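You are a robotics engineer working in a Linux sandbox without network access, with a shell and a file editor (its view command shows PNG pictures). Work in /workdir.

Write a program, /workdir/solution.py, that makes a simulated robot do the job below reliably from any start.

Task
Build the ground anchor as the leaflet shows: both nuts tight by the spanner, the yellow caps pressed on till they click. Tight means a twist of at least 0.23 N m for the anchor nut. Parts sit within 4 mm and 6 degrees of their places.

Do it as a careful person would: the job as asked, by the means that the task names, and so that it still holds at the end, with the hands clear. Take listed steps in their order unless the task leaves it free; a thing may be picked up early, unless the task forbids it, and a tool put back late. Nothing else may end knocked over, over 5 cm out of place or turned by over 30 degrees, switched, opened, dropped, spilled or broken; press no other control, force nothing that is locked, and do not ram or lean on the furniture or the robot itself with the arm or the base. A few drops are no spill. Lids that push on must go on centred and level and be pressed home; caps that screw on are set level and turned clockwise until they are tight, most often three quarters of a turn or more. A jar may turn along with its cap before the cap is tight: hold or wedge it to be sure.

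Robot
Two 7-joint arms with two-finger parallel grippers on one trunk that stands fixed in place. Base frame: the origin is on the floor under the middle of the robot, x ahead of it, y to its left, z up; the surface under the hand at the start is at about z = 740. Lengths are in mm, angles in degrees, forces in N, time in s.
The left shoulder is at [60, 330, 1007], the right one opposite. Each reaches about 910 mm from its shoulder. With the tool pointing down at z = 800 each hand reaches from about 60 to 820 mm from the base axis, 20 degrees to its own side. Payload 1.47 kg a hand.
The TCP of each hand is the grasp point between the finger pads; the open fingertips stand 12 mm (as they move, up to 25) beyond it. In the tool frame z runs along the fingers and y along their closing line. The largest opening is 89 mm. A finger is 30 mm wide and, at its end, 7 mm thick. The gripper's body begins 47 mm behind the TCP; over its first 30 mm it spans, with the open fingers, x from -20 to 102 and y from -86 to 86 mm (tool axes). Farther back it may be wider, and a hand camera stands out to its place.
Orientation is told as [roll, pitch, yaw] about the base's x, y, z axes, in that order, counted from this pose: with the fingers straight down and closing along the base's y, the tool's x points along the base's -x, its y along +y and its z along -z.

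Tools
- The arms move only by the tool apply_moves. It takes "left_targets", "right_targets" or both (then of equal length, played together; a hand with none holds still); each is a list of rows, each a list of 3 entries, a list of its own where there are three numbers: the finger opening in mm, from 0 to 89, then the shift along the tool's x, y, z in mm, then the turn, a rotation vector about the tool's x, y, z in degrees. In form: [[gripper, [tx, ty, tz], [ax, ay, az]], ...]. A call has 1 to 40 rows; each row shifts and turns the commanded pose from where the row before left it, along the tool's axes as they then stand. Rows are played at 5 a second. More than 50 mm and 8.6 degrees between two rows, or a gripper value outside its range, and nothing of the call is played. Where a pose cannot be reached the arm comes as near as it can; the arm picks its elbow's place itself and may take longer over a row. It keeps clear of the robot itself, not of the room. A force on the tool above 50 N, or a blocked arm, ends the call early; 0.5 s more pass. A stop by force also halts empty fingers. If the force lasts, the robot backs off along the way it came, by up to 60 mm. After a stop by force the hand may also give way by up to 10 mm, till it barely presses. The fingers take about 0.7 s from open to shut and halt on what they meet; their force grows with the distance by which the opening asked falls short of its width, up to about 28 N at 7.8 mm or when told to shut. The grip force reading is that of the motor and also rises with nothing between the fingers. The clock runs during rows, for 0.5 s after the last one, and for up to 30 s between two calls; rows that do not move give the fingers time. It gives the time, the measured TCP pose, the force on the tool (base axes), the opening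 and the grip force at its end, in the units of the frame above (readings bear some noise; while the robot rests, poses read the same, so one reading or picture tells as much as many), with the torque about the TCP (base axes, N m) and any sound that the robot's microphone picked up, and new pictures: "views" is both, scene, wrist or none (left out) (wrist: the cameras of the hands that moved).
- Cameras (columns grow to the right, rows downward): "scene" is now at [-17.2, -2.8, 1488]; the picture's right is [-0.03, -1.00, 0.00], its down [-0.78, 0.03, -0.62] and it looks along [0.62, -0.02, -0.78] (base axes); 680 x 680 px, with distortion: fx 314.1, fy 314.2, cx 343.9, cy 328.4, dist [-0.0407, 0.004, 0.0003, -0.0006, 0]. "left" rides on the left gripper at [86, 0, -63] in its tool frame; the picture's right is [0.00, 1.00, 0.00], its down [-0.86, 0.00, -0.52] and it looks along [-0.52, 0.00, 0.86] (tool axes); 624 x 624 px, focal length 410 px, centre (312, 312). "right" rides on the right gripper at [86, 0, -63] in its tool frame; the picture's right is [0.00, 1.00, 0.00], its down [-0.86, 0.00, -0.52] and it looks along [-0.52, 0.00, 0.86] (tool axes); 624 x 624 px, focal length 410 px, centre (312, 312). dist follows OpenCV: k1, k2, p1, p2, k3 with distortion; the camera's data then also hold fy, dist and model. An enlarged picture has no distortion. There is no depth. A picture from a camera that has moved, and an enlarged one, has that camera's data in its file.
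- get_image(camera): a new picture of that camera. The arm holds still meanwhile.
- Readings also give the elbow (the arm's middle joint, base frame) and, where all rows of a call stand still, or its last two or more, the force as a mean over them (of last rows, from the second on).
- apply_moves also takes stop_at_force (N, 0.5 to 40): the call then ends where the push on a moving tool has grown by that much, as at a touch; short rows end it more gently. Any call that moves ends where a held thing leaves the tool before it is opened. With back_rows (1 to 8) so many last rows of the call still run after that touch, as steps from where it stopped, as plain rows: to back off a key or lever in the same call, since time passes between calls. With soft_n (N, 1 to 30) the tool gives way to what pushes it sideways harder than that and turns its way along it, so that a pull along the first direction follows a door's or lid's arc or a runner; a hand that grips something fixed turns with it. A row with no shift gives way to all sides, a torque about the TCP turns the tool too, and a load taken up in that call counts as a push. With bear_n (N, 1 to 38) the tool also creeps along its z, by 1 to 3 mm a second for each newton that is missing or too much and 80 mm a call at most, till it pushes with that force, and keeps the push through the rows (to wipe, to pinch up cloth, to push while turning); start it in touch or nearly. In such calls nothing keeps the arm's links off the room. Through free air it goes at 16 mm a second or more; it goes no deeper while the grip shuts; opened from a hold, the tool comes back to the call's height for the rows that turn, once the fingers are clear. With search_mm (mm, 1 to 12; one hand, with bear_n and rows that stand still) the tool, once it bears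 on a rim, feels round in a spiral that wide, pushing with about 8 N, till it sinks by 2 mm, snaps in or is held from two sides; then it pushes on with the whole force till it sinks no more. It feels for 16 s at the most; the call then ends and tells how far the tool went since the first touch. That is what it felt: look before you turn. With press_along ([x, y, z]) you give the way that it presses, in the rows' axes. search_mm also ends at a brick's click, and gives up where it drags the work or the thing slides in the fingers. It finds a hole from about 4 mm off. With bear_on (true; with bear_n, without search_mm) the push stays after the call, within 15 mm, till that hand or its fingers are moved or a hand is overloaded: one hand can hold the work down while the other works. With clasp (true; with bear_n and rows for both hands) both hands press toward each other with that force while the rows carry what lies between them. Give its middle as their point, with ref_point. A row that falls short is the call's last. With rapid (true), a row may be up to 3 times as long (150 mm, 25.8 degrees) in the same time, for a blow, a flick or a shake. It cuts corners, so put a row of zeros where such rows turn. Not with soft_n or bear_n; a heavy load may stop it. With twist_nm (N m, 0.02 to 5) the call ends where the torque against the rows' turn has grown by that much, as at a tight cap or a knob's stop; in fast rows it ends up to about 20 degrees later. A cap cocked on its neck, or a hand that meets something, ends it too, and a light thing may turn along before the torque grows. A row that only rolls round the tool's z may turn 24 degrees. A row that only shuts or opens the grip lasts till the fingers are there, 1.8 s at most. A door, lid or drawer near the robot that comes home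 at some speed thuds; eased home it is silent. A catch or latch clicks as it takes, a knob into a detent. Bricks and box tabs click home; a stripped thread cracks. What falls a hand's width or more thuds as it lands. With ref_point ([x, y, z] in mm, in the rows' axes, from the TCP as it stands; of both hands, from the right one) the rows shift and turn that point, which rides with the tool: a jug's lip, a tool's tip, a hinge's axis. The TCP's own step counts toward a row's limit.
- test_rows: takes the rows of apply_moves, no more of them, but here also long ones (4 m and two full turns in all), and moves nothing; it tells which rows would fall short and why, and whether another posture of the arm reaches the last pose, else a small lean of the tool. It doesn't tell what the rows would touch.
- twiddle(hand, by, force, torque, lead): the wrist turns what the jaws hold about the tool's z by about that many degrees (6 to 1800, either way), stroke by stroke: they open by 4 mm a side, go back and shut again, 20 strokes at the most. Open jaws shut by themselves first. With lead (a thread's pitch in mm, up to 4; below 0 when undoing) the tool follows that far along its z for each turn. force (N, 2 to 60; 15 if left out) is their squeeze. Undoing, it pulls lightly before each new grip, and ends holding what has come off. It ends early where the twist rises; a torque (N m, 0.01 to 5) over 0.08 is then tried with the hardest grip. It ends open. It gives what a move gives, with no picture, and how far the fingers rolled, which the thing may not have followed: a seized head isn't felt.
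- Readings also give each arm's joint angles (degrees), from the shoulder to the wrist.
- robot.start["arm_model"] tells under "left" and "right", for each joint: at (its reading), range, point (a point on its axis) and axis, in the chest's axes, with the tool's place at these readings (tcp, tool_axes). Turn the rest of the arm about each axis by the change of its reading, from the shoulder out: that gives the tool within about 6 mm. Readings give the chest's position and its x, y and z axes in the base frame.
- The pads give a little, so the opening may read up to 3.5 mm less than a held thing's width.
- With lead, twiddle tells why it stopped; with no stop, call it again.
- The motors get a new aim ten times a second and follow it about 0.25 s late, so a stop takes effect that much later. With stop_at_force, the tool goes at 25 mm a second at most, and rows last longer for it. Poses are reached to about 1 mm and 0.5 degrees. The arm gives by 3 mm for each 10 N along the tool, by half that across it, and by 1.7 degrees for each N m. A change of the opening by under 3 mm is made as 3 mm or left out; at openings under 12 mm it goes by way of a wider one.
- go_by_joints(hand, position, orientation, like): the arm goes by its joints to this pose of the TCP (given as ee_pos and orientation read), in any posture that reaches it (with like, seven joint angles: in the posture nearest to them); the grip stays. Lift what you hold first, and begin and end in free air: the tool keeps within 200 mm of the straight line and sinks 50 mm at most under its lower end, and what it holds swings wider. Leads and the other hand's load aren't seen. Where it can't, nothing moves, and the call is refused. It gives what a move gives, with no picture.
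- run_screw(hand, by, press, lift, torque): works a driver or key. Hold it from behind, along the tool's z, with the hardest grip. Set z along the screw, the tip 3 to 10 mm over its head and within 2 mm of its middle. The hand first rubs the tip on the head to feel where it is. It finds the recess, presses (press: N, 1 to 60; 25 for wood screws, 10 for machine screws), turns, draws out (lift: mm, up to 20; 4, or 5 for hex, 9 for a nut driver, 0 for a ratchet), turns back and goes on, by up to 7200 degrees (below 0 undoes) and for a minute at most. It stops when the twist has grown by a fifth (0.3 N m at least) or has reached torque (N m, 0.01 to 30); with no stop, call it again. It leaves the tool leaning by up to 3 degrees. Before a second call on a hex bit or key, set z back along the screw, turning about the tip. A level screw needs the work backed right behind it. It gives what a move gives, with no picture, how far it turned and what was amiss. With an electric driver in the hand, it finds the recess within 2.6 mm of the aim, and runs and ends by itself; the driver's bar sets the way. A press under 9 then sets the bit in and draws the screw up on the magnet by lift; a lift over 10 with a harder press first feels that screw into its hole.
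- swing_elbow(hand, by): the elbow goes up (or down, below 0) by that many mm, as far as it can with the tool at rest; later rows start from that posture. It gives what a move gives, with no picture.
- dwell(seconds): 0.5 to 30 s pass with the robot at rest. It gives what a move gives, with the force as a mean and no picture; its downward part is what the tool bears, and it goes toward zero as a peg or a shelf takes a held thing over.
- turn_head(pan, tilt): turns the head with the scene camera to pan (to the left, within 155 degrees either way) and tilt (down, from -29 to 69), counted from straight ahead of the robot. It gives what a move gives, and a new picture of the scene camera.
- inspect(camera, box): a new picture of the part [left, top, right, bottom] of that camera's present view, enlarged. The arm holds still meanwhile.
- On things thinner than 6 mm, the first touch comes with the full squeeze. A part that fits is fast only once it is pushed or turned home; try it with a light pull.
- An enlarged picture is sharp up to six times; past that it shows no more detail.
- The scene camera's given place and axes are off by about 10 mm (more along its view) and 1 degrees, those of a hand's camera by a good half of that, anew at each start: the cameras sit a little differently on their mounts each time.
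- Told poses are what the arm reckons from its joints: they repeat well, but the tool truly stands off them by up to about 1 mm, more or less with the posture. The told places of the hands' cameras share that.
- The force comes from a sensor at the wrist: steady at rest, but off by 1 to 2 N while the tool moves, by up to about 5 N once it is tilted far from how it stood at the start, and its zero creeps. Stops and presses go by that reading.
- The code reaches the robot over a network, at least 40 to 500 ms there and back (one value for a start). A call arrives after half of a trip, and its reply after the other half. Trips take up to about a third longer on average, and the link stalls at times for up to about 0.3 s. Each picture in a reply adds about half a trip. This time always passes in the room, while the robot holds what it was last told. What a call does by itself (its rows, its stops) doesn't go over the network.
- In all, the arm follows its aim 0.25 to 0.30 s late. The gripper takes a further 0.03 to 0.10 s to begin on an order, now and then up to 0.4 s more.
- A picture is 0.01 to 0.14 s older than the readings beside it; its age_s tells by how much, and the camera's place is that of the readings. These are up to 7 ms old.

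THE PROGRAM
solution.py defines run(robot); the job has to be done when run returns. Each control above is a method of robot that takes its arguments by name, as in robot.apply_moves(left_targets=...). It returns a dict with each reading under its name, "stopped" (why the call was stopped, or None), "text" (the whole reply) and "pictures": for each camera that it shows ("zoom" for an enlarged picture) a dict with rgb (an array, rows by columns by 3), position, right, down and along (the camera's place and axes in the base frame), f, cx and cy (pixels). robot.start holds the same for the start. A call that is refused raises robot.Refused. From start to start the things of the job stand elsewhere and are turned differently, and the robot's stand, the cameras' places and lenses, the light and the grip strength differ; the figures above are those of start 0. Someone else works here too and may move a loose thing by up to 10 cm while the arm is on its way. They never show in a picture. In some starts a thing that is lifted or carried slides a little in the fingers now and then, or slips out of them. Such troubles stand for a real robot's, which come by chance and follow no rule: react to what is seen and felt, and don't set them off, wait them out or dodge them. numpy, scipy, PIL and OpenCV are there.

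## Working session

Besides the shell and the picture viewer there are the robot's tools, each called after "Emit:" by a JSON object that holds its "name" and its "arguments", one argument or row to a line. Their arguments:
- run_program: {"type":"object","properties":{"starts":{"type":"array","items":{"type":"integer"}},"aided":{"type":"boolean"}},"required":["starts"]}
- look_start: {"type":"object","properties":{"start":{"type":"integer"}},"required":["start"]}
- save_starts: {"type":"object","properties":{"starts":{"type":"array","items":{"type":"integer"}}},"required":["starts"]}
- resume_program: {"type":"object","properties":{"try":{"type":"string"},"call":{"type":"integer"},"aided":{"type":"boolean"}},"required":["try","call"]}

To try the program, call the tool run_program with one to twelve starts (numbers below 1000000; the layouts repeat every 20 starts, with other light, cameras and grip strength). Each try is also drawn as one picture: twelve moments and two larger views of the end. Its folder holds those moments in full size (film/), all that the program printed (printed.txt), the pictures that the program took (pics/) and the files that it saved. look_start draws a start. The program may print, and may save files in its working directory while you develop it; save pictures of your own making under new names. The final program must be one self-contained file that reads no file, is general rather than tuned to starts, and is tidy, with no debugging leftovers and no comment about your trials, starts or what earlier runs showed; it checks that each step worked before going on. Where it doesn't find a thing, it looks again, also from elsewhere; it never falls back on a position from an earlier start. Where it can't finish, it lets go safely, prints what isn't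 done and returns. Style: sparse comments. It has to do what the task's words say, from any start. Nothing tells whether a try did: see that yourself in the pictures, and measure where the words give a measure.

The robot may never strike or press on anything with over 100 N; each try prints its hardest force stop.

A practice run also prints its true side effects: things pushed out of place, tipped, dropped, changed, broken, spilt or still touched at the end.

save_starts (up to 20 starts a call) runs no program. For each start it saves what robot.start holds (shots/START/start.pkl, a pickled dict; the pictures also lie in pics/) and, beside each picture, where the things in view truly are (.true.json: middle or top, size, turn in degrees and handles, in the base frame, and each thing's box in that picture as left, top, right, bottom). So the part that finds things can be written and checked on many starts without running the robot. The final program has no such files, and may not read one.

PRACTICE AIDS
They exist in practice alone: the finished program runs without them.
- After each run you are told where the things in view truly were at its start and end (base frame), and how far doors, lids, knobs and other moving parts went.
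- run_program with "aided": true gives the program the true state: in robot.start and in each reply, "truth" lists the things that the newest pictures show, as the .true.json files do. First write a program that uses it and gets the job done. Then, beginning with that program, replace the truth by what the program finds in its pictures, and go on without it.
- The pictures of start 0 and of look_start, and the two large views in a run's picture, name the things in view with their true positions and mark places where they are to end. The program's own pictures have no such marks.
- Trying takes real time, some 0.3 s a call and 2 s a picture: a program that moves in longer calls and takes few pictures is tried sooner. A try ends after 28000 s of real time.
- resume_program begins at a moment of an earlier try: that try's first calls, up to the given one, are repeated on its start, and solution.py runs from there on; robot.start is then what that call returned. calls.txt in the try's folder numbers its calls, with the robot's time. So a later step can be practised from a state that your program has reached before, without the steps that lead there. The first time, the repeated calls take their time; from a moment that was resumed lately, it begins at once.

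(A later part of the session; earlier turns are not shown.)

```bash
cd /workdir; python3 -c "
import json,pickle
for i in range(20):
    t=json.load(open(f'shots/{i}/pics/000_scene.true.json'))['things']
    s=pickle.load(open(f'shots/{i}/start.pkl','rb'))
    print('--',i,s['left_ee_pos'],s['left_orientation'],s['right_ee_pos'],s['right_orientation'],s['head pan, tilt'],s['chest position'])
    for x in t: print('   ',x['name'],x['centre'],x['size'],x['yaw'],x['tilt'],x['foot_top_z'], {k:v for k,v in x.items() if k not in ('name','centre','size','yaw','tilt','foot_top_z','box')} or '')
"
python3 -c "
from PIL import Image
W=Image.new('RGB',(5*400,4*330))
for i in range(20):
    im=Image.open(f'/workdir/shots/{i}/pics/000_scene.png').crop((140,170,540,500))
    W.paste(im,((i%5)*400,(i//5)*330))
W.save('/workdir/pics/all_scene.png')
"
```

```text
-- 0 [424.6, 185.3, 1025.3] [0.0, -0.1, 0.1] [405.9, -222.5, 1087.6] [0.0, 0.0, 0.1] [-1.9, 51.7] [-0.1, -0.1, 1007.0]
    anchor ring [471.0, 238.0, 763.0] [111.0, 81.0, 17.0] 157.0 8 [746.0, 779.0] 
    ring clamp [335.0, 220.0, 758.0] [76.0, 47.0, 14.0] -158.0 0 [751.0, 765.0] 
    thick washer [480.0, -95.0, 760.0] [26.0, 26.0, 3.0] -90.0 0 [759.0, 762.0] 
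    thick washer [480.0, -165.0, 760.0] [26.0, 26.0, 3.0] -90.0 0 [759.0, 762.0] 
    anchor nut [410.0, -95.0, 761.0] [17.0, 20.0, 8.0] -90.0 0 [757.0, 765.0] 
    nut cap [327.0, -89.0, 759.0] [26.0, 26.0, 17.0] -117.0 0 [751.0, 768.0] 
    anchor nut [410.0, -165.0, 761.0] [17.0, 20.0, 8.0] -90.0 0 [757.0, 765.0] 
    nut cap [348.0, -148.0, 759.0] [26.0, 26.0, 17.0] -13.0 0 [751.0, 768.0] 
    anchor slab [412.0, 70.0, 789.0] [190.0, 155.0, 75.0] -90.0 0 [751.0, 826.0] 
    ground anchor board [390.0, 70.0, 752.0] [640.0, 300.0, 24.0] -90.0 0 [740.0, 764.0] 
    anchor leaflet [677.0, 176.0, 873.0] [420.0, 193.0, 265.0] -85.0 0 [740.0, 1005.0] 
    fitting spanner [280.0, 39.0, 764.0] [176.0, 35.0, 7.0] -90.0 0 [761.0, 768.0] 
-- 1 [439.8, 143.4, 1027.4] [0.2, 0.0, -0.4] [350.5, -173.9, 1103.8] [0.1, 0.1, 0.0] [9.4, 53.0] [0.0, 0.0, 1007.1]
    anchor ring [507.0, 201.0, 761.0] [111.0, 81.0, 17.0] 170.0 5 [747.0, 776.0] 
    ring clamp [376.0, 186.0, 758.0] [76.0, 47.0, 14.0] 55.0 0 [751.0, 765.0] 
    thick washer [530.0, -145.0, 760.0] [26.0, 26.0, 3.0] -90.0 0 [759.0, 762.0] 
    thick washer [530.0, -215.0, 760.0] [26.0, 26.0, 3.0] -90.0 0 [759.0, 762.0] 
    anchor nut [460.0, -145.0, 761.0] [17.0, 20.0, 8.0] -90.0 0 [757.0, 765.0] 
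    nut cap [415.0, -142.0, 759.0] [26.0, 26.0, 17.0] 130.0 0 [751.0, 768.0] 
    anchor nut [460.0, -215.0, 761.0] [17.0, 20.0, 8.0] -90.0 0 [757.0, 765.0] 
    nut cap [389.0, -194.0, 759.0] [26.0, 26.0, 17.0] -78.0 0 [751.0, 768.0] 
    anchor slab [462.0, 20.0, 789.0] [190.0, 155.0, 75.0] -90.0 0 [751.0, 826.0] 
    ground anchor board [440.0, 20.0, 752.0] [640.0, 300.0, 24.0] -90.0 0 [740.0, 764.0] 
    fitting spanner [330.0, -11.0, 764.0] [176.0, 35.0, 7.0] -90.0 0 [761.0, 768.0] 
    anchor leaflet [746.0, 17.0, 873.0] [420.0, 193.0, 265.0] -83.0 0 [740.0, 1005.0] 
-- 2 [445.1, 128.5, 1045.0] [-0.1, 0.0, 0.2] [413.7, -207.1, 1023.0] [-0.2, 0.1, 0.2] [-3.4, 46.2] [-0.0, 0.0, 1007.0]
    anchor ring [457.0, 196.0, 763.0] [111.0, 81.0, 17.0] -162.0 8 [746.0, 780.0] 
    ring clamp [355.0, 230.0, 758.0] [76.0, 47.0, 14.0] -90.0 0 [751.0, 765.0] 
    thick washer [480.0, -145.0, 760.0] [26.0, 26.0, 3.0] -90.0 0 [759.0, 762.0] 
    thick washer [480.0, -215.0, 760.0] [26.0, 26.0, 3.0] -90.0 0 [759.0, 762.0] 
    anchor nut [410.0, -145.0, 761.0] [17.0, 20.0, 8.0] -90.0 0 [757.0, 765.0] 
    nut cap [340.0, -145.0, 759.0] [26.0, 26.0, 17.0] -90.0 0 [751.0, 768.0] 
    anchor nut [410.0, -215.0, 761.0] [17.0, 20.0, 8.0] -90.0 0 [757.0, 765.0] 
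    nut cap [340.0, -215.0, 759.0] [26.0, 26.0, 17.0] -90.0 0 [751.0, 768.0] 
    anchor slab [412.0, 20.0, 789.0] [190.0, 155.0, 75.0] -90.0 0 [751.0, 826.0] 
    ground anchor board [390.0, 20.0, 752.0] [640.0, 300.0, 24.0] -90.0 0 [740.0, 764.0] 
    fitting spanner [280.0, -11.0, 764.0] [176.0, 35.0, 7.0] -90.0 0 [761.0, 768.0] 
    anchor leaflet [712.0, 26.0, 873.0] [420.0, 193.0, 265.0] -98.0 0 [740.0, 1005.0] 
-- 3 [454.8, 85.8, 1040.9] [0.0, 0.0, 0.0] [424.7, -372.5, 1089.4] [0.0, 0.0, 0.0] [-0.2, 49.4] [0.0, -0.1, 1007.0]
    anchor ring [462.0, 196.0, 763.0] [111.0, 81.0, 17.0] 131.0 7 [747.0, 779.0] 
    ring clamp [325.0, 150.0, 758.0] [76.0, 47.0, 14.0] -16.0 0 [751.0, 765.0] 
    thick washer [480.0, -195.0, 760.0] [26.0, 26.0, 3.0] -90.0 0 [759.0, 762.0] 
    thick washer [480.0, -265.0, 760.0] [26.0, 26.0, 3.0] -90.0 0 [759.0, 762.0] 
    anchor nut [410.0, -195.0, 761.0] [17.0, 20.0, 8.0] -90.0 0 [757.0, 765.0] 
    nut cap [369.0, -199.0, 759.0] [26.0, 26.0, 17.0] -105.0 0 [751.0, 768.0] 
    anchor nut [410.0, -265.0, 761.0] [17.0, 20.0, 8.0] -90.0 0 [757.0, 765.0] 
    nut cap [340.0, -265.0, 759.0] [26.0, 26.0, 17.0] -90.0 0 [751.0, 768.0] 
    anchor slab [412.0, -30.0, 789.0] [190.0, 155.0, 75.0] -90.0 0 [751.0, 826.0] 
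    ground anchor board [390.0, -30.0, 752.0] [640.0, 300.0, 24.0] -90.0 0 [740.0, 764.0] 
    anchor leaflet [705.0, 62.0, 873.0] [420.0, 193.0, 265.0] -82.0 0 [740.0, 1005.0] 
    fitting spanner [280.0, -61.0, 764.0] [176.0, 35.0, 7.0] -90.0 0 [761.0, 768.0] 
-- 4 [432.1, 165.1, 1039.7] [0.0, 0.0, 0.1] [408.3, -218.2, 1036.2] [-0.1, 0.0, 0.0] [6.6, 57.8] [-0.0, -0.1, 1007.1]
    anchor ring [464.0, 280.0, 765.0] [111.0, 81.0, 17.0] -90.0 0 [757.0, 773.0] 
    ring clamp [366.0, 264.0, 758.0] [76.0, 47.0, 14.0] 131.0 0 [751.0, 765.0] 
    thick washer [480.0, -95.0, 760.0] [26.0, 26.0, 3.0] -90.0 0 [759.0, 762.0] 
    thick washer [480.0, -165.0, 760.0] [26.0, 26.0, 3.0] -90.0 0 [759.0, 762.0] 
    anchor nut [410.0, -95.0, 761.0] [17.0, 20.0, 8.0] -90.0 0 [757.0, 765.0] 
    nut cap [355.0, -65.0, 759.0] [26.0, 26.0, 17.0] -151.0 0 [751.0, 768.0] 
    anchor nut [410.0, -165.0, 761.0] [17.0, 20.0, 8.0] -90.0 0 [757.0, 765.0] 
    nut cap [366.0, -166.0, 759.0] [26.0, 26.0, 17.0] 46.0 0 [751.0, 768.0] 
    anchor slab [412.0, 70.0, 789.0] [190.0, 155.0, 75.0] -90.0 0 [751.0, 826.0] 
    ground anchor board [390.0, 70.0, 752.0] [640.0, 300.0, 24.0] -90.0 0 [740.0, 764.0] 
    anchor leaflet [696.0, 137.0, 873.0] [420.0, 193.0, 265.0] -100.0 0 [740.0, 1005.0] 
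    fitting spanner [280.0, 39.0, 764.0] [176.0, 35.0, 7.0] -90.0 0 [761.0, 768.0] 
-- 5 [446.6, 119.9, 1006.2] [0.0, -0.1, 0.0] [434.8, -289.4, 1026.7] [-0.2, 0.1, 0.1] [1.3, 57.0] [-0.0, 0.1, 1007.0]
    anchor ring [514.0, 230.0, 765.0] [111.0, 81.0, 17.0] -90.0 0 [757.0, 773.0] 
    ring clamp [405.0, 230.0, 758.0] [76.0, 47.0, 14.0] -90.0 0 [751.0, 765.0] 
    thick washer [530.0, -145.0, 760.0] [26.0, 26.0, 3.0] -90.0 0 [759.0, 762.0] 
    thick washer [530.0, -215.0, 760.0] [26.0, 26.0, 3.0] -90.0 0 [759.0, 762.0] 
    anchor nut [460.0, -145.0, 761.0] [17.0, 20.0, 8.0] -90.0 0 [757.0, 765.0] 
    nut cap [373.0, -171.0, 759.0] [26.0, 26.0, 17.0] 171.0 0 [751.0, 768.0] 
    anchor nut [460.0, -215.0, 761.0] [17.0, 20.0, 8.0] -90.0 0 [757.0, 765.0] 
    nut cap [390.0, -215.0, 759.0] [26.0, 26.0, 17.0] -90.0 0 [751.0, 768.0] 
    anchor slab [462.0, 20.0, 789.0] [190.0, 155.0, 75.0] -90.0 0 [751.0, 826.0] 
    ground anchor board [440.0, 20.0, 752.0] [640.0, 300.0, 24.0] -90.0 0 [740.0, 764.0] 
    fitting spanner [330.0, -11.0, 764.0] [176.0, 35.0, 7.0] -90.0 0 [761.0, 768.0] 
    anchor leaflet [738.0, 141.0, 873.0] [420.0, 193.0, 265.0] -95.0 0 [740.0, 1005.0] 
-- 6 [445.8, 124.9, 1035.6] [0.0, -0.1, 0.0] [433.2, -296.1, 1015.7] [0.0, -0.1, 0.1] [4.4, 58.2] [-0.1, 0.1, 1007.0]
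    anchor ring [488.0, 260.0, 761.0] [111.0, 81.0, 17.0] 94.0 7 [746.0, 777.0] 
    ring clamp [357.0, 203.0, 758.0] [76.0, 47.0, 14.0] 144.0 0 [751.0, 765.0] 
    thick washer [480.0, -145.0, 760.0] [26.0, 26.0, 3.0] -90.0 0 [759.0, 762.0] 
    thick washer [480.0, -215.0, 760.0] [26.0, 26.0, 3.0] -90.0 0 [759.0, 762.0] 
    anchor nut [410.0, -145.0, 761.0] [17.0, 20.0, 8.0] -90.0 0 [757.0, 765.0] 
    nut cap [340.0, -145.0, 759.0] [26.0, 26.0, 17.0] -90.0 0 [751.0, 768.0] 
    anchor nut [410.0, -215.0, 761.0] [17.0, 20.0, 8.0] -90.0 0 [757.0, 765.0] 
    nut cap [328.0, -193.0, 759.0] [26.0, 26.0, 17.0] 12.0 0 [751.0, 768.0] 
    anchor slab [412.0, 20.0, 789.0] [190.0, 155.0, 75.0] -90.0 0 [751.0, 826.0] 
    anchor leaflet [673.0, 89.0, 873.0] [420.0, 193.0, 265.0] -91.0 0 [740.0, 1005.0] 
    ground anchor board [390.0, 20.0, 752.0] [640.0, 300.0, 24.0] -90.0 0 [740.0, 764.0] 
    fitting spanner [280.0, -11.0, 764.0] [176.0, 35.0, 7.0] -90.0 0 [761.0, 768.0] 
-- 7 [375.3, 112.1, 1108.6] [0.0, 0.0, 0.0] [382.7, -260.3, 1083.9] [0.0, 0.0, 0.1] [13.4, 62.7] [-0.0, 0.1, 1007.0]
    anchor ring [475.0, 178.0, 761.0] [111.0, 81.0, 17.0] -175.0 8 [747.0, 775.0] 
    ring clamp [364.0, 256.0, 758.0] [76.0, 47.0, 14.0] -84.0 0 [751.0, 765.0] 
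    thick washer [480.0, -145.0, 760.0] [26.0, 26.0, 3.0] -90.0 0 [759.0, 762.0] 
    thick washer [480.0, -215.0, 760.0] [26.0, 26.0, 3.0] -90.0 0 [759.0, 762.0] 
    anchor nut [410.0, -145.0, 761.0] [17.0, 20.0, 8.0] -90.0 0 [757.0, 765.0] 
    nut cap [351.0, -163.0, 759.0] [26.0, 26.0, 17.0] -55.0 0 [751.0, 768.0] 
    anchor nut [410.0, -215.0, 761.0] [17.0, 20.0, 8.0] -90.0 0 [757.0, 765.0] 
    nut cap [340.0, -215.0, 759.0] [26.0, 26.0, 17.0] -90.0 0 [751.0, 768.0] 
    anchor slab [412.0, 20.0, 789.0] [190.0, 155.0, 75.0] -90.0 0 [751.0, 826.0] 
    ground anchor board [390.0, 20.0, 752.0] [640.0, 300.0, 24.0] -90.0 0 [740.0, 764.0] 
    fitting spanner [280.0, -11.0, 764.0] [176.0, 35.0, 7.0] -90.0 0 [761.0, 768.0] 
    anchor leaflet [714.0, 42.0, 873.0] [420.0, 193.0, 265.0] -88.0 0 [740.0, 1005.0] 
-- 8 [363.6, 144.3, 1091.7] [0.1, -0.2, -0.2] [385.8, -255.7, 1057.7] [0.0, 0.0, 0.0] [3.1, 55.5] [-0.1, 0.1, 1006.9]
    anchor ring [484.0, 231.0, 765.0] [111.0, 81.0, 17.0] 51.0 0 [757.0, 773.0] 
    ring clamp [346.0, 175.0, 758.0] [76.0, 47.0, 14.0] -146.0 0 [751.0, 765.0] 
    thick washer [480.0, -145.0, 760.0] [26.0, 26.0, 3.0] -90.0 0 [759.0, 762.0] 
    thick washer [480.0, -215.0, 760.0] [26.0, 26.0, 3.0] -90.0 0 [759.0, 762.0] 
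    anchor nut [410.0, -145.0, 761.0] [17.0, 20.0, 8.0] -90.0 0 [757.0, 765.0] 
    nut cap [341.0, -124.0, 759.0] [26.0, 26.0, 17.0] 113.0 0 [751.0, 768.0] 
    anchor nut [410.0, -215.0, 761.0] [17.0, 20.0, 8.0] -90.0 0 [757.0, 765.0] 
    nut cap [340.0, -215.0, 759.0] [26.0, 26.0, 17.0] -90.0 0 [751.0, 768.0] 
    anchor slab [412.0, 20.0, 789.0] [190.0, 155.0, 75.0] -90.0 0 [751.0, 826.0] 
    ground anchor board [390.0, 20.0, 752.0] [640.0, 300.0, 24.0] -90.0 0 [740.0, 764.0] 
    fitting spanner [280.0, -11.0, 764.0] [176.0, 35.0, 7.0] -90.0 0 [761.0, 768.0] 
    anchor leaflet [696.0, -36.0, 873.0] [420.0, 193.0, 265.0] -90.0 0 [740.0, 1005.0] 
-- 9 [455.3, 84.8, 1034.7] [0.0, 0.0, 0.0] [476.6, -334.5, 1045.2] [0.1, 0.1, 0.2] [-0.3, 57.8] [0.1, 0.1, 1006.9]
    anchor ring [488.0, 208.0, 763.0] [111.0, 81.0, 17.0] -114.0 7 [746.0, 779.0] 
    ring clamp [320.0, 207.0, 758.0] [76.0, 47.0, 14.0] -174.0 0 [751.0, 765.0] 
    thick washer [480.0, -145.0, 760.0] [26.0, 26.0, 3.0] -90.0 0 [759.0, 762.0] 
    thick washer [480.0, -215.0, 760.0] [26.0, 26.0, 3.0] -90.0 0 [759.0, 762.0] 
    anchor nut [410.0, -145.0, 761.0] [17.0, 20.0, 8.0] -90.0 0 [757.0, 765.0] 
    nut cap [354.0, -132.0, 759.0] [26.0, 26.0, 17.0] -143.0 0 [751.0, 768.0] 
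    anchor nut [410.0, -215.0, 761.0] [17.0, 20.0, 8.0] -90.0 0 [757.0, 765.0] 
    nut cap [356.0, -203.0, 759.0] [26.0, 26.0, 17.0] -155.0 0 [751.0, 768.0] 
    anchor slab [413.0, 20.0, 789.0] [190.0, 155.0, 75.0] -90.0 0 [751.0, 826.0] 
    ground anchor board [390.0, 20.0, 752.0] [640.0, 300.0, 24.0] -90.0 0 [740.0, 764.0] 
    fitting spanner [280.0, -11.0, 764.0] [176.0, 35.0, 7.0] -90.0 0 [761.0, 768.0] 
    anchor leaflet [715.0, -1.0, 873.0] [420.0, 193.0, 265.0] -95.0 0 [740.0, 1005.0] 
-- 10 [453.5, 92.7, 1028.7] [0.0, 0.0, 0.1] [405.9, -221.8, 1053.0] [-0.1, 0.0, 0.1] [3.3, 59.3] [-0.1, 0.0, 1007.0]
    anchor ring [453.0, 196.0, 763.0] [111.0, 81.0, 17.0] -83.0 8 [745.0, 780.0] 
    ring clamp [353.0, 156.0, 758.0] [76.0, 47.0, 14.0] 178.0 0 [751.0, 765.0] 
    thick washer [480.0, -145.0, 760.0] [26.0, 26.0, 3.0] -90.0 0 [759.0, 762.0] 
    thick washer [480.0, -215.0, 760.0] [26.0, 26.0, 3.0] -90.0 0 [759.0, 762.0] 
    anchor nut [410.0, -145.0, 761.0] [17.0, 20.0, 8.0] -90.0 0 [757.0, 765.0] 
    nut cap [331.0, -167.0, 759.0] [26.0, 26.0, 17.0] 32.0 0 [751.0, 768.0] 
    anchor nut [410.0, -215.0, 761.0] [17.0, 20.0, 8.0] -90.0 0 [757.0, 765.0] 
    nut cap [340.0, -215.0, 759.0] [26.0, 26.0, 17.0] -90.0 0 [751.0, 768.0] 
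    anchor slab [412.0, 20.0, 789.0] [190.0, 155.0, 75.0] -90.0 0 [751.0, 826.0] 
    ground anchor board [390.0, 20.0, 752.0] [640.0, 300.0, 24.0] -90.0 0 [740.0, 764.0] 
    anchor leaflet [706.0, 72.0, 873.0] [420.0, 193.0, 265.0] -89.0 0 [740.0, 1005.0] 
    fitting spanner [280.0, -11.0, 764.0] [176.0, 35.0, 7.0] -90.0 0 [761.0, 768.0] 
-- 11 [355.4, 164.8, 1105.6] [0.0, 0.0, 0.1] [422.1, -190.1, 1014.7] [0.0, 0.0, 0.0] [9.5, 53.3] [-0.1, -0.1, 1007.0]
    anchor ring [567.0, 261.0, 761.0] [111.0, 81.0, 17.0] 166.0 5 [747.0, 776.0] 
    ring clamp [434.0, 264.0, 758.0] [76.0, 47.0, 14.0] 20.0 0 [751.0, 765.0] 
    thick washer [580.0, -95.0, 760.0] [26.0, 26.0, 3.0] -90.0 0 [759.0, 762.0] 
    thick washer [580.0, -165.0, 760.0] [26.0, 26.0, 3.0] -90.0 0 [759.0, 762.0] 
    anchor nut [510.0, -95.0, 761.0] [17.0, 20.0, 8.0] -90.0 0 [757.0, 765.0] 
    nut cap [451.0, -110.0, 759.0] [26.0, 26.0, 17.0] -54.0 0 [751.0, 768.0] 
    anchor nut [510.0, -165.0, 761.0] [17.0, 20.0, 8.0] -90.0 0 [757.0, 765.0] 
    nut cap [440.0, -165.0, 759.0] [26.0, 26.0, 17.0] -90.0 0 [751.0, 768.0] 
    fitting spanner [380.0, 39.0, 764.0] [176.0, 35.0, 7.0] -90.0 0 [761.0, 768.0] 
    anchor slab [512.0, 70.0, 789.0] [190.0, 155.0, 75.0] -90.0 0 [751.0, 826.0] 
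    ground anchor board [490.0, 70.0, 752.0] [640.0, 300.0, 24.0] -90.0 0 [740.0, 764.0] 
-- 12 [359.4, 154.5, 1092.9] [0.0, -0.2, -0.2] [440.1, -266.9, 1080.3] [0.0, 0.0, 0.0] [2.8, 53.6] [-0.1, -0.1, 1006.9]
    anchor ring [561.0, 233.0, 765.0] [111.0, 81.0, 17.0] -17.0 4 [752.0, 778.0] 
    ring clamp [438.0, 173.0, 758.0] [76.0, 47.0, 14.0] 73.0 0 [751.0, 765.0] 
    thick washer [580.0, -145.0, 760.0] [26.0, 26.0, 3.0] -90.0 0 [759.0, 762.0] 
    thick washer [580.0, -215.0, 760.0] [26.0, 26.0, 3.0] -90.0 0 [759.0, 762.0] 
    anchor nut [510.0, -145.0, 761.0] [17.0, 20.0, 8.0] -90.0 0 [757.0, 765.0] 
    nut cap [440.0, -145.0, 759.0] [26.0, 26.0, 17.0] -90.0 0 [751.0, 768.0] 
    anchor nut [510.0, -215.0, 761.0] [17.0, 20.0, 8.0] -90.0 0 [757.0, 765.0] 
    nut cap [440.0, -215.0, 759.0] [26.0, 26.0, 17.0] -90.0 0 [751.0, 768.0] 
    fitting spanner [380.0, -11.0, 764.0] [176.0, 35.0, 7.0] -90.0 0 [761.0, 768.0] 
    anchor slab [512.0, 20.0, 789.0] [190.0, 155.0, 75.0] -90.0 0 [751.0, 826.0] 
    ground anchor board [490.0, 20.0, 752.0] [640.0, 300.0, 24.0] -90.0 0 [740.0, 764.0] 
-- 13 [385.1, 71.5, 1090.2] [0.0, 0.0, 0.1] [449.8, -328.6, 1004.4] [0.0, 0.0, 0.0] [-1.2, 58.9] [0.1, 0.0, 1007.0]
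    anchor ring [445.0, 194.0, 761.0] [111.0, 81.0, 17.0] -102.0 7 [745.0, 776.0] 
    ring clamp [355.0, 230.0, 758.0] [76.0, 47.0, 14.0] -90.0 0 [751.0, 765.0] 
    thick washer [480.0, -145.0, 760.0] [26.0, 26.0, 3.0] -90.0 0 [759.0, 762.0] 
    thick washer [480.0, -215.0, 760.0] [26.0, 26.0, 3.0] -90.0 0 [759.0, 762.0] 
    anchor nut [410.0, -145.0, 761.0] [17.0, 20.0, 8.0] -90.0 0 [757.0, 765.0] 
    nut cap [364.0, -154.0, 759.0] [26.0, 26.0, 17.0] -54.0 0 [751.0, 768.0] 
    anchor nut [410.0, -215.0, 761.0] [17.0, 20.0, 8.0] -90.0 0 [757.0, 765.0] 
    nut cap [340.0, -215.0, 759.0] [26.0, 26.0, 17.0] -90.0 0 [751.0, 768.0] 
    anchor slab [412.0, 20.0, 789.0] [190.0, 155.0, 75.0] -90.0 0 [751.0, 826.0] 
    ground anchor board [390.0, 20.0, 752.0] [640.0, 300.0, 24.0] -90.0 0 [740.0, 764.0] 
    fitting spanner [280.0, -11.0, 764.0] [176.0, 35.0, 7.0] -90.0 0 [761.0, 768.0] 
    anchor leaflet [706.0, 89.0, 873.0] [420.0, 193.0, 265.0] -93.0 0 [740.0, 1005.0] 
-- 14 [438.3, 147.5, 1028.7] [0.0, -0.1, -0.1] [535.9, -242.7, 1005.4] [-0.1, 0.0, 0.1] [2.9, 50.3] [0.1, -0.0, 1007.0]
    anchor ring [488.0, 255.0, 761.0] [111.0, 81.0, 17.0] -173.0 5 [748.0, 775.0] 
    ring clamp [345.0, 254.0, 758.0] [76.0, 47.0, 14.0] 76.0 0 [751.0, 765.0] 
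    thick washer [480.0, -95.0, 760.0] [26.0, 26.0, 3.0] -90.0 0 [759.0, 762.0] 
    thick washer [480.0, -165.0, 760.0] [26.0, 26.0, 3.0] -90.0 0 [759.0, 762.0] 
    anchor nut [410.0, -95.0, 761.0] [17.0, 20.0, 8.0] -90.0 0 [757.0, 765.0] 
    nut cap [345.0, -62.0, 759.0] [26.0, 26.0, 17.0] 118.0 0 [751.0, 768.0] 
    anchor nut [410.0, -165.0, 761.0] [17.0, 20.0, 8.0] -90.0 0 [757.0, 765.0] 
    nut cap [364.0, -174.0, 759.0] [26.0, 26.0, 17.0] 150.0 0 [751.0, 768.0] 
    anchor slab [412.0, 70.0, 789.0] [190.0, 155.0, 75.0] -90.0 0 [751.0, 826.0] 
    ground anchor board [390.0, 70.0, 752.0] [640.0, 300.0, 24.0] -90.0 0 [740.0, 764.0] 
    anchor leaflet [698.0, 116.0, 873.0] [420.0, 193.0, 265.0] -99.0 0 [740.0, 1005.0] 
    fitting spanner [280.0, 39.0, 764.0] [176.0, 35.0, 7.0] -90.0 0 [761.0, 768.0] 
-- 15 [386.3, 69.4, 1109.8] [0.0, -0.1, 0.2] [414.9, -276.8, 1052.3] [-0.1, -0.2, 0.1] [-0.6, 63.2] [-0.2, -0.1, 1007.0]
    anchor ring [569.0, 139.0, 765.0] [111.0, 81.0, 17.0] 54.0 0 [757.0, 773.0] 
    ring clamp [442.0, 68.0, 758.0] [76.0, 47.0, 14.0] 99.0 0 [751.0, 765.0] 
    thick washer [580.0, -245.0, 760.0] [26.0, 26.0, 3.0] -90.0 0 [759.0, 762.0] 
    thick washer [580.0, -315.0, 760.0] [26.0, 26.0, 3.0] -90.0 0 [759.0, 762.0] 
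    anchor nut [510.0, -245.0, 761.0] [17.0, 20.0, 8.0] -90.0 0 [757.0, 765.0] 
    nut cap [422.0, -233.0, 759.0] [26.0, 26.0, 17.0] 95.0 0 [751.0, 768.0] 
    anchor nut [510.0, -315.0, 761.0] [17.0, 20.0, 8.0] -90.0 0 [757.0, 765.0] 
    nut cap [440.0, -315.0, 759.0] [26.0, 26.0, 17.0] -90.0 0 [751.0, 768.0] 
    fitting spanner [381.0, -111.0, 764.0] [176.0, 35.0, 7.0] -90.0 0 [761.0, 768.0] 
    anchor slab [513.0, -80.0, 789.0] [190.0, 155.0, 75.0] -90.0 0 [751.0, 826.0] 
    ground anchor board [490.0, -80.0, 752.0] [640.0, 300.0, 24.0] -90.0 0 [740.0, 764.0] 
-- 16 [381.7, 84.1, 1097.5] [0.1, 0.1, 0.0] [421.5, -281.1, 1072.6] [0.0, 0.0, 0.0] [-5.0, 54.6] [-0.1, -0.1, 1007.0]
    anchor ring [564.0, 180.0, 765.0] [111.0, 81.0, 17.0] -90.0 0 [757.0, 773.0] 
    ring clamp [455.0, 180.0, 758.0] [76.0, 47.0, 14.0] -90.0 0 [751.0, 765.0] 
    thick washer [580.0, -195.0, 760.0] [26.0, 26.0, 3.0] -90.0 0 [759.0, 762.0] 
    thick washer [580.0, -265.0, 760.0] [26.0, 26.0, 3.0] -90.0 0 [759.0, 762.0] 
    anchor nut [510.0, -195.0, 761.0] [17.0, 20.0, 8.0] -90.0 0 [757.0, 765.0] 
    nut cap [440.0, -195.0, 759.0] [26.0, 26.0, 17.0] -90.0 0 [751.0, 768.0] 
    anchor nut [510.0, -265.0, 761.0] [17.0, 20.0, 8.0] -90.0 0 [757.0, 765.0] 
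    nut cap [456.0, -256.0, 759.0] [26.0, 26.0, 17.0] -52.0 0 [751.0, 768.0] 
    fitting spanner [380.0, -61.0, 764.0] [176.0, 35.0, 7.0] -90.0 0 [761.0, 768.0] 
    anchor slab [513.0, -30.0, 789.0] [190.0, 155.0, 75.0] -90.0 0 [751.0, 826.0] 
    ground anchor board [490.0, -30.0, 752.0] [640.0, 300.0, 24.0] -90.0 0 [740.0, 764.0] 
-- 17 [384.5, 74.1, 1069.7] [0.0, 0.0, 0.1] [411.0, -212.4, 1065.3] [0.0, -0.1, 0.1] [7.5, 57.3] [0.0, 0.2, 1007.2]
    anchor ring [454.0, 212.0, 765.0] [111.0, 81.0, 17.0] -80.0 1 [755.0, 775.0] 
    ring clamp [343.0, 193.0, 758.0] [76.0, 47.0, 14.0] 104.0 0 [751.0, 765.0] 
    thick washer [480.0, -145.0, 760.0] [26.0, 26.0, 3.0] -90.0 0 [759.0, 762.0] 
    thick washer [480.0, -215.0, 760.0] [26.0, 26.0, 3.0] -90.0 0 [759.0, 762.0] 
    anchor nut [410.0, -145.0, 761.0] [17.0, 20.0, 8.0] -90.0 0 [757.0, 765.0] 
    nut cap [368.0, -148.0, 759.0] [26.0, 26.0, 17.0] -11.0 0 [751.0, 768.0] 
    anchor nut [410.0, -215.0, 761.0] [17.0, 20.0, 8.0] -90.0 0 [757.0, 765.0] 
    nut cap [340.0, -215.0, 759.0] [26.0, 26.0, 17.0] -90.0 0 [751.0, 768.0] 
    anchor slab [412.0, 20.0, 789.0] [190.0, 155.0, 75.0] -90.0 0 [751.0, 826.0] 
    ground anchor board [390.0, 20.0, 752.0] [640.0, 300.0, 24.0] -90.0 0 [740.0, 764.0] 
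    fitting spanner [280.0, -11.0, 764.0] [176.0, 35.0, 7.0] -90.0 0 [761.0, 768.0] 
    anchor leaflet [682.0, 14.0, 873.0] [420.0, 193.0, 265.0] -88.0 0 [740.0, 1005.0] 
-- 18 [444.4, 130.5, 1021.9] [0.0, -0.1, 0.0] [412.7, -209.5, 1060.1] [0.0, 0.0, 0.0] [-3.2, 49.3] [0.1, 0.1, 1007.1]
    anchor ring [468.0, 256.0, 764.0] [111.0, 81.0, 17.0] 146.0 10 [744.0, 785.0] 
    ring clamp [355.0, 230.0, 758.0] [76.0, 47.0, 14.0] -90.0 0 [751.0, 765.0] 
    thick washer [480.0, -145.0, 760.0] [26.0, 26.0, 3.0] -90.0 0 [759.0, 762.0] 
    thick washer [480.0, -215.0, 760.0] [26.0, 26.0, 3.0] -90.0 0 [759.0, 762.0] 
    anchor nut [410.0, -145.0, 761.0] [17.0, 20.0, 8.0] -90.0 0 [757.0, 765.0] 
    nut cap [324.0, -159.0, 759.0] [26.0, 26.0, 17.0] -166.0 0 [751.0, 768.0] 
    anchor nut [410.0, -215.0, 761.0] [17.0, 20.0, 8.0] -90.0 0 [757.0, 765.0] 
    nut cap [340.0, -215.0, 759.0] [26.0, 26.0, 17.0] -90.0 0 [751.0, 768.0] 
    anchor slab [412.0, 20.0, 789.0] [190.0, 155.0, 75.0] -90.0 0 [751.0, 826.0] 
    ground anchor board [390.0, 20.0, 752.0] [640.0, 300.0, 24.0] -90.0 0 [740.0, 764.0] 
    anchor leaflet [700.0, 35.0, 873.0] [420.0, 193.0, 265.0] -97.0 0 [740.0, 1005.0] 
    fitting spanner [280.0, -11.0, 764.0] [176.0, 35.0, 7.0] -90.0 0 [761.0, 768.0] 
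-- 19 [446.3, 122.7, 1010.7] [0.0, 0.0, 0.0] [406.8, -220.4, 1053.2] [-0.1, 0.0, 0.0] [8.4, 63.9] [-0.1, 0.0, 1006.9]
    anchor ring [564.0, 230.0, 765.0] [111.0, 81.0, 17.0] -90.0 0 [757.0, 773.0] 
    ring clamp [460.0, 251.0, 758.0] [76.0, 47.0, 14.0] 129.0 0 [751.0, 765.0] 
    thick washer [580.0, -145.0, 760.0] [26.0, 26.0, 3.0] -90.0 0 [759.0, 762.0] 
    thick washer [580.0, -215.0, 760.0] [26.0, 26.0, 3.0] -90.0 0 [759.0, 762.0] 
    anchor nut [510.0, -145.0, 761.0] [17.0, 20.0, 8.0] -90.0 0 [757.0, 765.0] 
    nut cap [440.0, -145.0, 759.0] [26.0, 26.0, 17.0] -90.0 0 [751.0, 768.0] 
    anchor nut [510.0, -215.0, 761.0] [17.0, 20.0, 8.0] -90.0 0 [757.0, 765.0] 
    nut cap [472.0, -224.0, 759.0] [26.0, 26.0, 17.0] -95.0 0 [751.0, 768.0] 
    anchor slab [512.0, 20.0, 789.0] [190.0, 155.0, 75.0] -90.0 0 [751.0, 826.0] 
    ground anchor board [490.0, 20.0, 752.0] [640.0, 300.0, 24.0] -90.0 0 [740.0, 764.0] 
    fitting spanner [380.0, -11.0, 764.0] [176.0, 35.0, 7.0] -90.0 0 [761.0, 768.0] 
    anchor leaflet [773.0, -38.0, 873.0] [420.0, 193.0, 265.0] -85.0 0 [740.0, 1005.0] 
```

View /workdir/pics/all_scene.png

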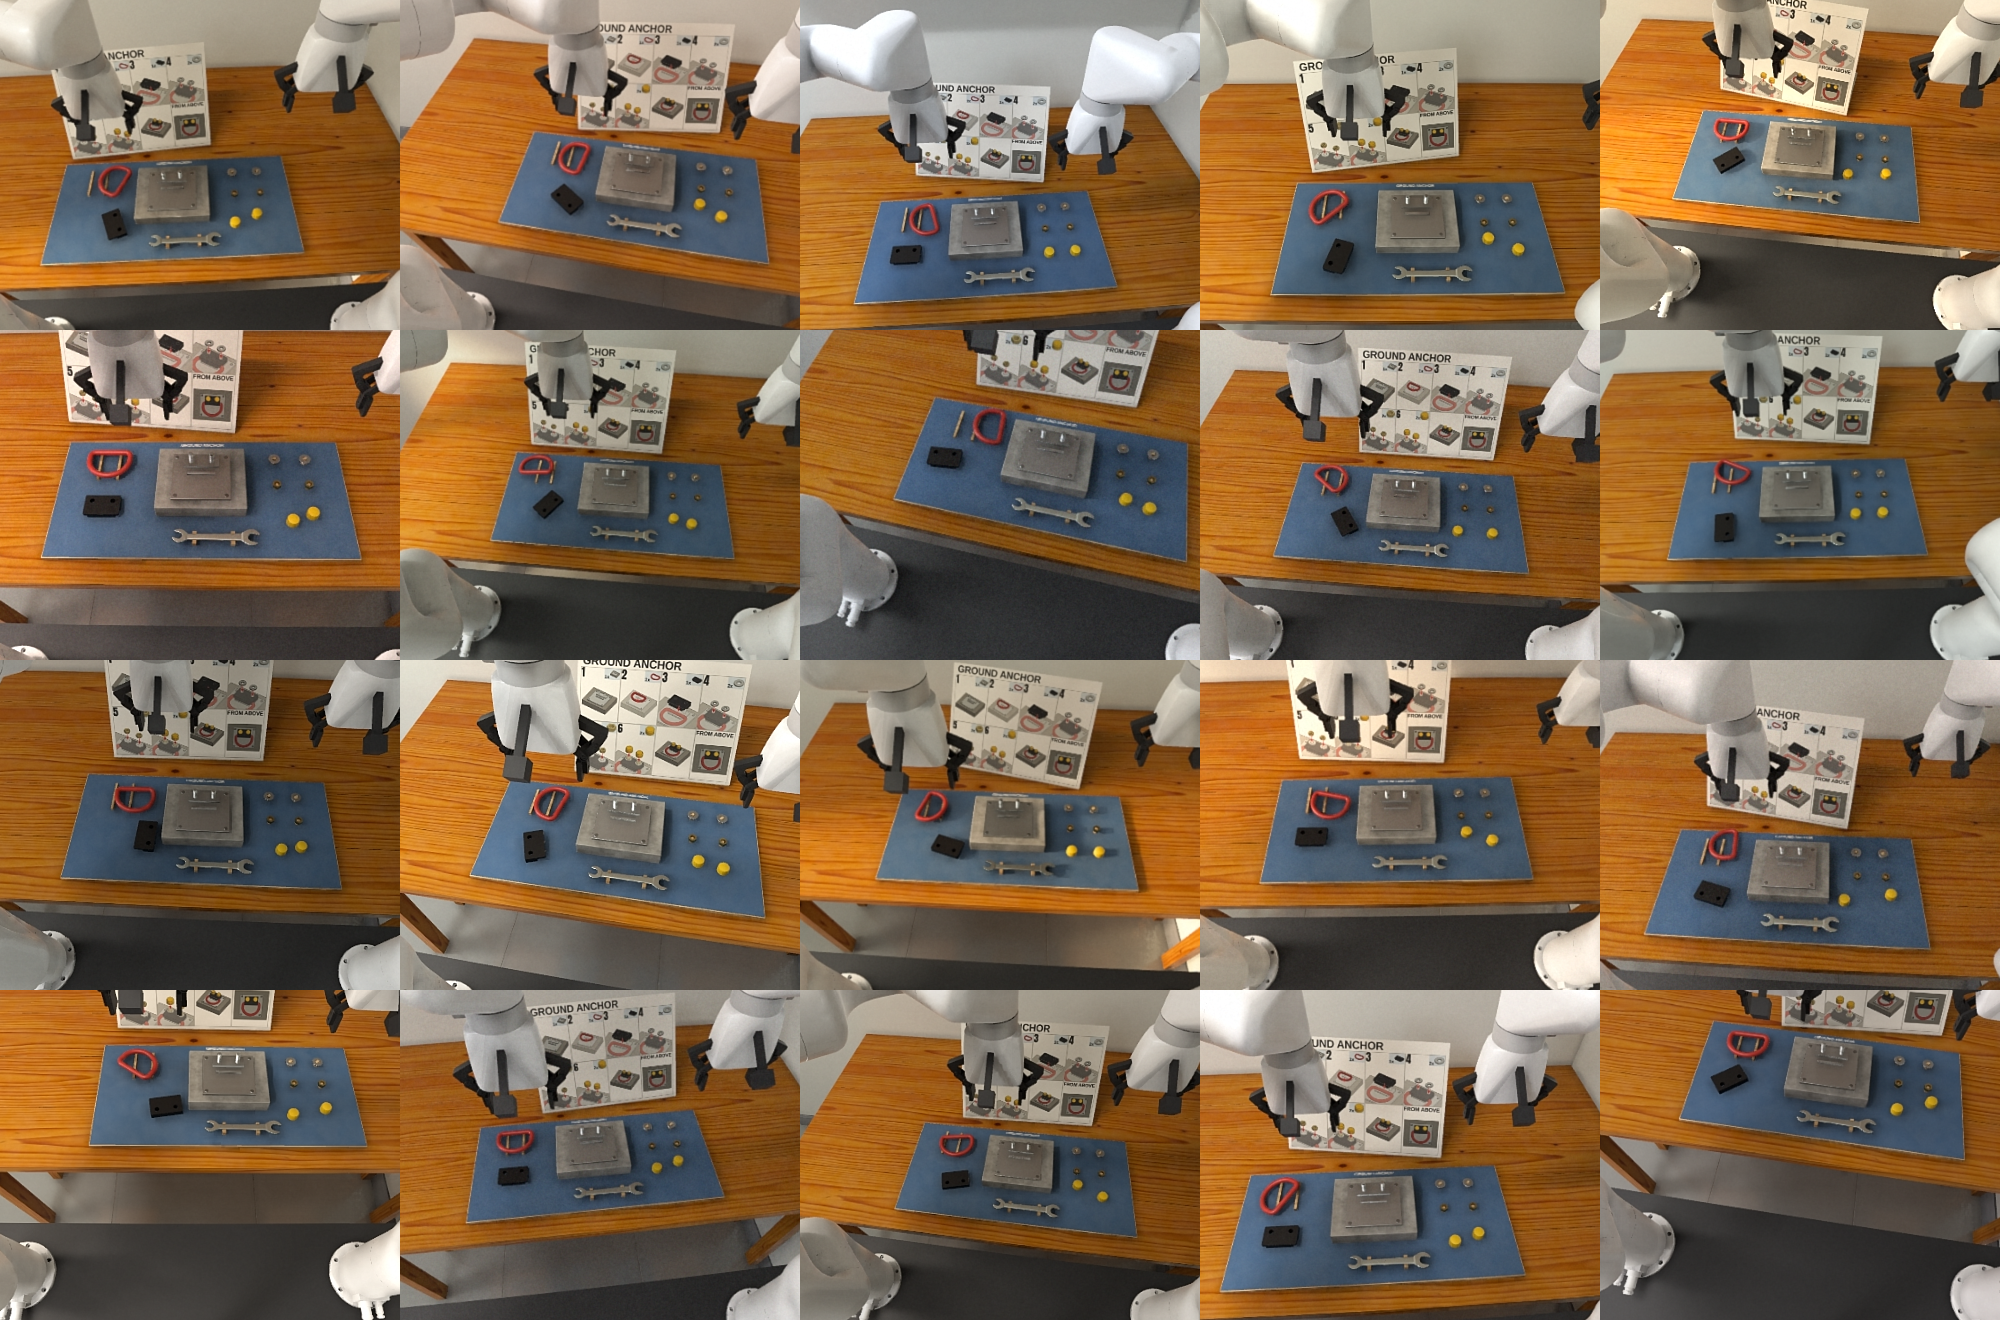

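```bash
mkdir -p /workdir/dev; cd /workdir; cat > dev/base.py <<'EOF'
import numpy as np, cv2, pickle
from scipy.spatial.transform import Rotation as Rot
R0=np.diag([-1.,1,-1])
def rpy(r,p,y): return Rot.from_euler('xyz',[r,p,y],degrees=True).as_matrix()@R0
class Bot:
    def __init__(s,robot):
        s.r=robot; s.last=robot.start; s.g={h:89. for h in('left','right')}; s.n=0
    def pose(s,h):
        return np.array(s.last[h+'_ee_pos'],float), rpy(*s.last[h+'_orientation'])
    def rows(s,h,p,R=None,g=None,step=45,astep=8):
        p0,R0_=s.pose(h)
        if R is None: R=R0_
        if g is None: g=s.g[h]
        rv=Rot.from_matrix(R0_.T@R).as_rotvec(degrees=True)
        d=np.asarray(p,float)-p0
        n=int(max(1,np.ceil(np.linalg.norm(d)/step),np.ceil(np.linalg.norm(rv)/astep)))
        out=[];Rc=R0_
        for i in range(n):
            out.append([float(g),(Rc.T@d/n).tolist(),(rv/n).tolist()])
            Rc=Rc@Rot.from_rotvec(rv/n,degrees=True).as_matrix()
        return out
    def move(s,h,p,R=None,g=None,step=45,astep=8,tail=0,**kw):
        rows=s.rows(h,p,R,g,step,astep)
        s.g[h]=rows[0][0]
        rows+= [[s.g[h],[0,0,0],[0,0,0]]]*tail
        while len(rows)>40:
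            s.last=s.r.apply_moves(**{h+'_targets':rows[:40]},**kw); rows=rows[40:]
        s.last=s.r.apply_moves(**{h+'_targets':rows},**kw)
        return s.last
    def raw(s,h,rows,**kw):
        s.g[h]=rows[-1][0]
        s.last=s.r.apply_moves(**{h+'_targets':rows},**kw); return s.last
    def show(s,h,tag=''):
        l=s.last
        print(tag,'t',l['time_s'],l[h+'_ee_pos'],l[h+'_orientation'],'F',l[h+'_force'],'T',l[h+'_ft_torque'],'w',l[h+'_gripper_width'],l[h+'_grasp_force'],'stop',l['stopped'],[k for k in l['text'].split('\n') if not k.startswith(('left_','right_','time_s','chest','head'))])
    def save(s,pic,name):
        cv2.imwrite(name+'.png',pic['rgb'][:,:,::-1])
        pickle.dump({k:v for k,v in pic.items() if k!='rgb'}|{'last':{k:v for k,v in s.last.items() if k not in('pictures','arm_model')}},open(name+'.pkl','wb'))
    def pic(s,cam,name):
        p=s.r.get_image(camera=cam)['pictures'][cam]; s.save(p,name); return p
    def zoom(s,cam,box,name):
        p=s.r.inspect(camera=cam,box=[int(v) for v in box])['pictures']['zoom']; s.save(p,name); return p
def proj(pic,P):
    d=np.asarray(P,float)-pic['position']
    z=d@pic['along']
    return np.stack([pic['cx']+pic['f']*(d@pic['right'])/z, pic['cy']+pic['f']*(d@pic['down'])/z],-1)
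CAM=np.array([86.,0,-63]); ALONG=np.array([-.5173,0,.8558])
def viewpose(P,dist,R): 
    return np.asarray(P,float)-R@(CAM+ALONG*dist)
EOF
cat dev/base.py > solution.py; cat >> solution.py <<'EOF'
def run(robot):
    b=Bot(robot)
    T={}
    for t in robot.start['truth']: T.setdefault(t['name'],[]).append(t)
    print(robot.start['truth'])
    b.move('left',[380,420,1050]); b.show('left')
    b.move('right',[380,-350,1050]); b.show('right')
    p=b.pic('scene','scene')
    c=proj(p,T['anchor leaflet'][0]['centre'])
    b.zoom('scene',[c[0]-90,c[1]-90,c[0]+90,c[1]+90],'leaf')
    L=np.array(T['anchor leaflet'][0]['centre'])
    b.move('left',viewpose(L+[-30,0,0],330,rpy(0,-30,0)),rpy(0,-30,0)); b.show('left')
    p=b.pic('left','leafhand')
    print(p.keys())
    b.zoom('left',[20,130,330,440],'leafL')
    b.zoom('left',[300,130,610,440],'leafR')
    S=np.array(T['anchor slab'][0]['centre'])
    Rv=rpy(0,31,0)
    b.move('left',viewpose(S+[0,0,20],230,rpy(0,0,0)),rpy(0,0,0)); b.show('left')
    b.pic('left','slab')
    b.zoom('left',[212,272,412,472],'slabz')
    for n in ['anchor ring','ring clamp','fitting spanner']:
        S=np.array(T[n][0]['centre'])
        b.move('left',viewpose(S,230,rpy(0,0,0)),rpy(0,0,0)); b.show('left',n)
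        b.pic('left',n.split()[1])
        w=170 if n[0]=='f' else 110
        b.zoom('left',[312-w,312-w,312+w,312+w],n.split()[1]+'z')
    b.move('left',[380,420,1050]); b.show('left')
    for n in ['thick washer','anchor nut','nut cap']:
        S=np.array(T[n][1]['centre'])
        b.move('right',viewpose(S,200,rpy(0,0,0)),rpy(0,0,0)); b.show('right',n)
        b.pic('right',n.split()[1])
        w=52
        b.zoom('right',[312-w,312-w,312+w,312+w],n.split()[1]+'z')
EOF
```

```text
(no output)
```

Emit:
{"name": "run_program", "arguments": {
  "starts": [2],
  "aided": true
}}

```text
start 2: the program ran to its end; ended at 30 s after 30 calls; force stops 0; side effects: none; picture: runs/002_start2/film.png
truly, at the start (base frame, mm): anchor ring middle [457.0, 196.0, 763.0], turned -162.0 degrees; ring clamp middle [355.0, 230.0, 758.0], turned -90.0 degrees; thick washer middle [480.0, -145.0, 760.0], turned -90.0 degrees; thick washer middle [480.0, -215.0, 760.0], turned -90.0 degrees; anchor nut middle [410.0, -145.0, 761.0], turned -90.0 degrees; nut cap middle [340.0, -145.0, 759.0], turned -90.0 degrees; anchor nut middle [410.0, -215.0, 761.0], turned -90.0 degrees; nut cap middle [340.0, -215.0, 759.0], turned -90.0 degrees; anchor slab middle [412.0, 20.0, 789.0], turned -90.0 degrees; ground anchor board middle [390.0, 20.0, 752.0], turned -90.0 degrees; fitting spanner middle [280.0, -11.0, 764.0], turned -90.0 degrees; anchor leaflet middle [712.0, 26.0, 873.0], turned -98.0 degrees
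truly, at the end (base frame, mm): anchor ring middle [457.0, 196.0, 763.0], turned -162.0 degrees; ring clamp middle [355.0, 230.0, 758.0], turned -90.0 degrees; thick washer middle [480.0, -145.0, 760.0], turned -90.0 degrees; thick washer middle [480.0, -215.0, 760.0], turned -90.0 degrees; anchor nut middle [410.0, -145.0, 761.0], turned -90.0 degrees; nut cap middle [340.0, -145.0, 759.0], turned -90.0 degrees; anchor nut middle [410.0, -215.0, 761.0], turned -90.0 degrees; nut cap middle [340.0, -215.0, 759.0], turned -90.0 degrees; fitting spanner middle [280.0, -11.0, 764.0], turned -90.0 degrees; anchor slab middle [412.0, 20.0, 789.0], turned -90.0 degrees; ground anchor board middle [390.0, 20.0, 752.0], turned -90.0 degrees
.0, 20.0, 752.0], 'size': [640.0, 300.0, 24.0], 'yaw': -90.0, 'tilt': 0, 'foot_top_z': [740.0, 764.0]}, {'name': 'fitting spanner', 'centre': [280.0, -11.0, 764.0], 'size': [176.0, 35.0, 7.0], 'yaw': -90.0, 'tilt': 0, 'foot_top_z': [761.0, 768.0]}, {'name': 'anchor leaflet', 'centre': [712.0, 26.0, 873.0], 'size': [420.0, 193.0, 265.0], 'yaw': -98.0, 'tilt': 0, 'foot_top_z': [740.0, 1005.0]}]
 t 2.1 [379.9, 420.1, 1049.5] [-0.3, -0.1, 0.1] F [0.5, 0.3, 0.1] T [-0.04, 0.06, -0.02] w 88.7 0.0 stop None ["left joints allow a turn about the tool's z of: [60.0, -360.0]"]
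 t 3.9 [379.7, -349.9, 1049.8] [-0.1, 0.1, 0.2] F [-0.1, -0.2, 0.0] T [0.03, -0.01, 0.01] w 88.7 0.0 stop None ["right joints allow a turn about the tool's z of: [360.0, -70.0]"]
 t 7.6 [498.8, 25.8, 1021.2] [-0.2, -29.9, 0.0] F [0.7, 0.6, 0.2] T [-0.11, 0.11, 0.02] w 88.7 0.0 stop None ["left joints allow a turn about the tool's z of: [50.0, -290.0]"]
dict_keys(['position', 'right', 'down', 'along', 'f', 'cx', 'cy', 'age_s', 'rgb'])
 t 10.5 [378.2, 19.6, 943.1] [0.3, 0.0, -0.2] F [-0.1, -0.6, 0.4] T [0.1, -0.01, -0.01] w 88.7 0.0 stop None ["left joints allow a turn about the tool's z of: [40.0, -310.0]"]
anchor ring t 13.2 [423.9, 197.2, 895.8] [-0.4, 0.1, 0.3] F [-0.2, -0.4, 0.1] T [0.06, -0.03, 0.01] w 88.7 0.1 stop None ["left joints allow a turn about the tool's z of: [60.0, -330.0]"]
ring clamp t 15.4 [322.5, 230.5, 891.5] [0.2, -0.1, -0.1] F [0.1, -0.4, 0.5] T [0.05, 0.02, -0.02] w 88.7 0.0 stop None ["left joints allow a turn about the tool's z of: [70.0, -360.0]"]
fitting spanner t 18.5 [246.8, -12.5, 897.8] [0.2, 0.1, -0.1] F [0.1, 0.1, 0.6] T [-0.01, 0.02, -0.02] w 88.7 0.0 stop None ["left joints allow a turn about the tool's z of: [60.0, -300.0]"]
 t 23.1 [379.1, 420.8, 1048.9] [0.1, 0.1, -0.1] F [-0.2, 0.1, 0.5] T [-0.01, -0.02, -0.01] w 88.7 0.0 stop None ["left joints allow a turn about the tool's z of: [60.0, -360.0]"]
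thick washer t 25.1 [462.9, -215.0, 868.0] [-0.4, 0.4, 0.2] F [0.2, -0.1, -0.2] T [0.02, 0.02, 0.01] w 88.7 0.1 stop None ["right joints allow a turn about the tool's z of: [330.0, -50.0]"]
anchor nut t 27.2 [392.1, -214.2, 868.9] [0.6, -0.7, -0.1] F [-0.3, -0.1, -0.1] T [0.02, -0.04, 0.0] w 88.7 0.1 stop None ["right joints allow a turn about the tool's z of: [330.0, -60.0]"]
nut cap t 29.3 [322.8, -215.7, 866.8] [-0.1, -0.1, -0.2] F [-0.2, -0.2, -0.2] T [0.03, -0.02, 0.0] w 88.7 0.1 stop None ["right joints allow a turn about the tool's z of: [360.0, -70.0]"]
```

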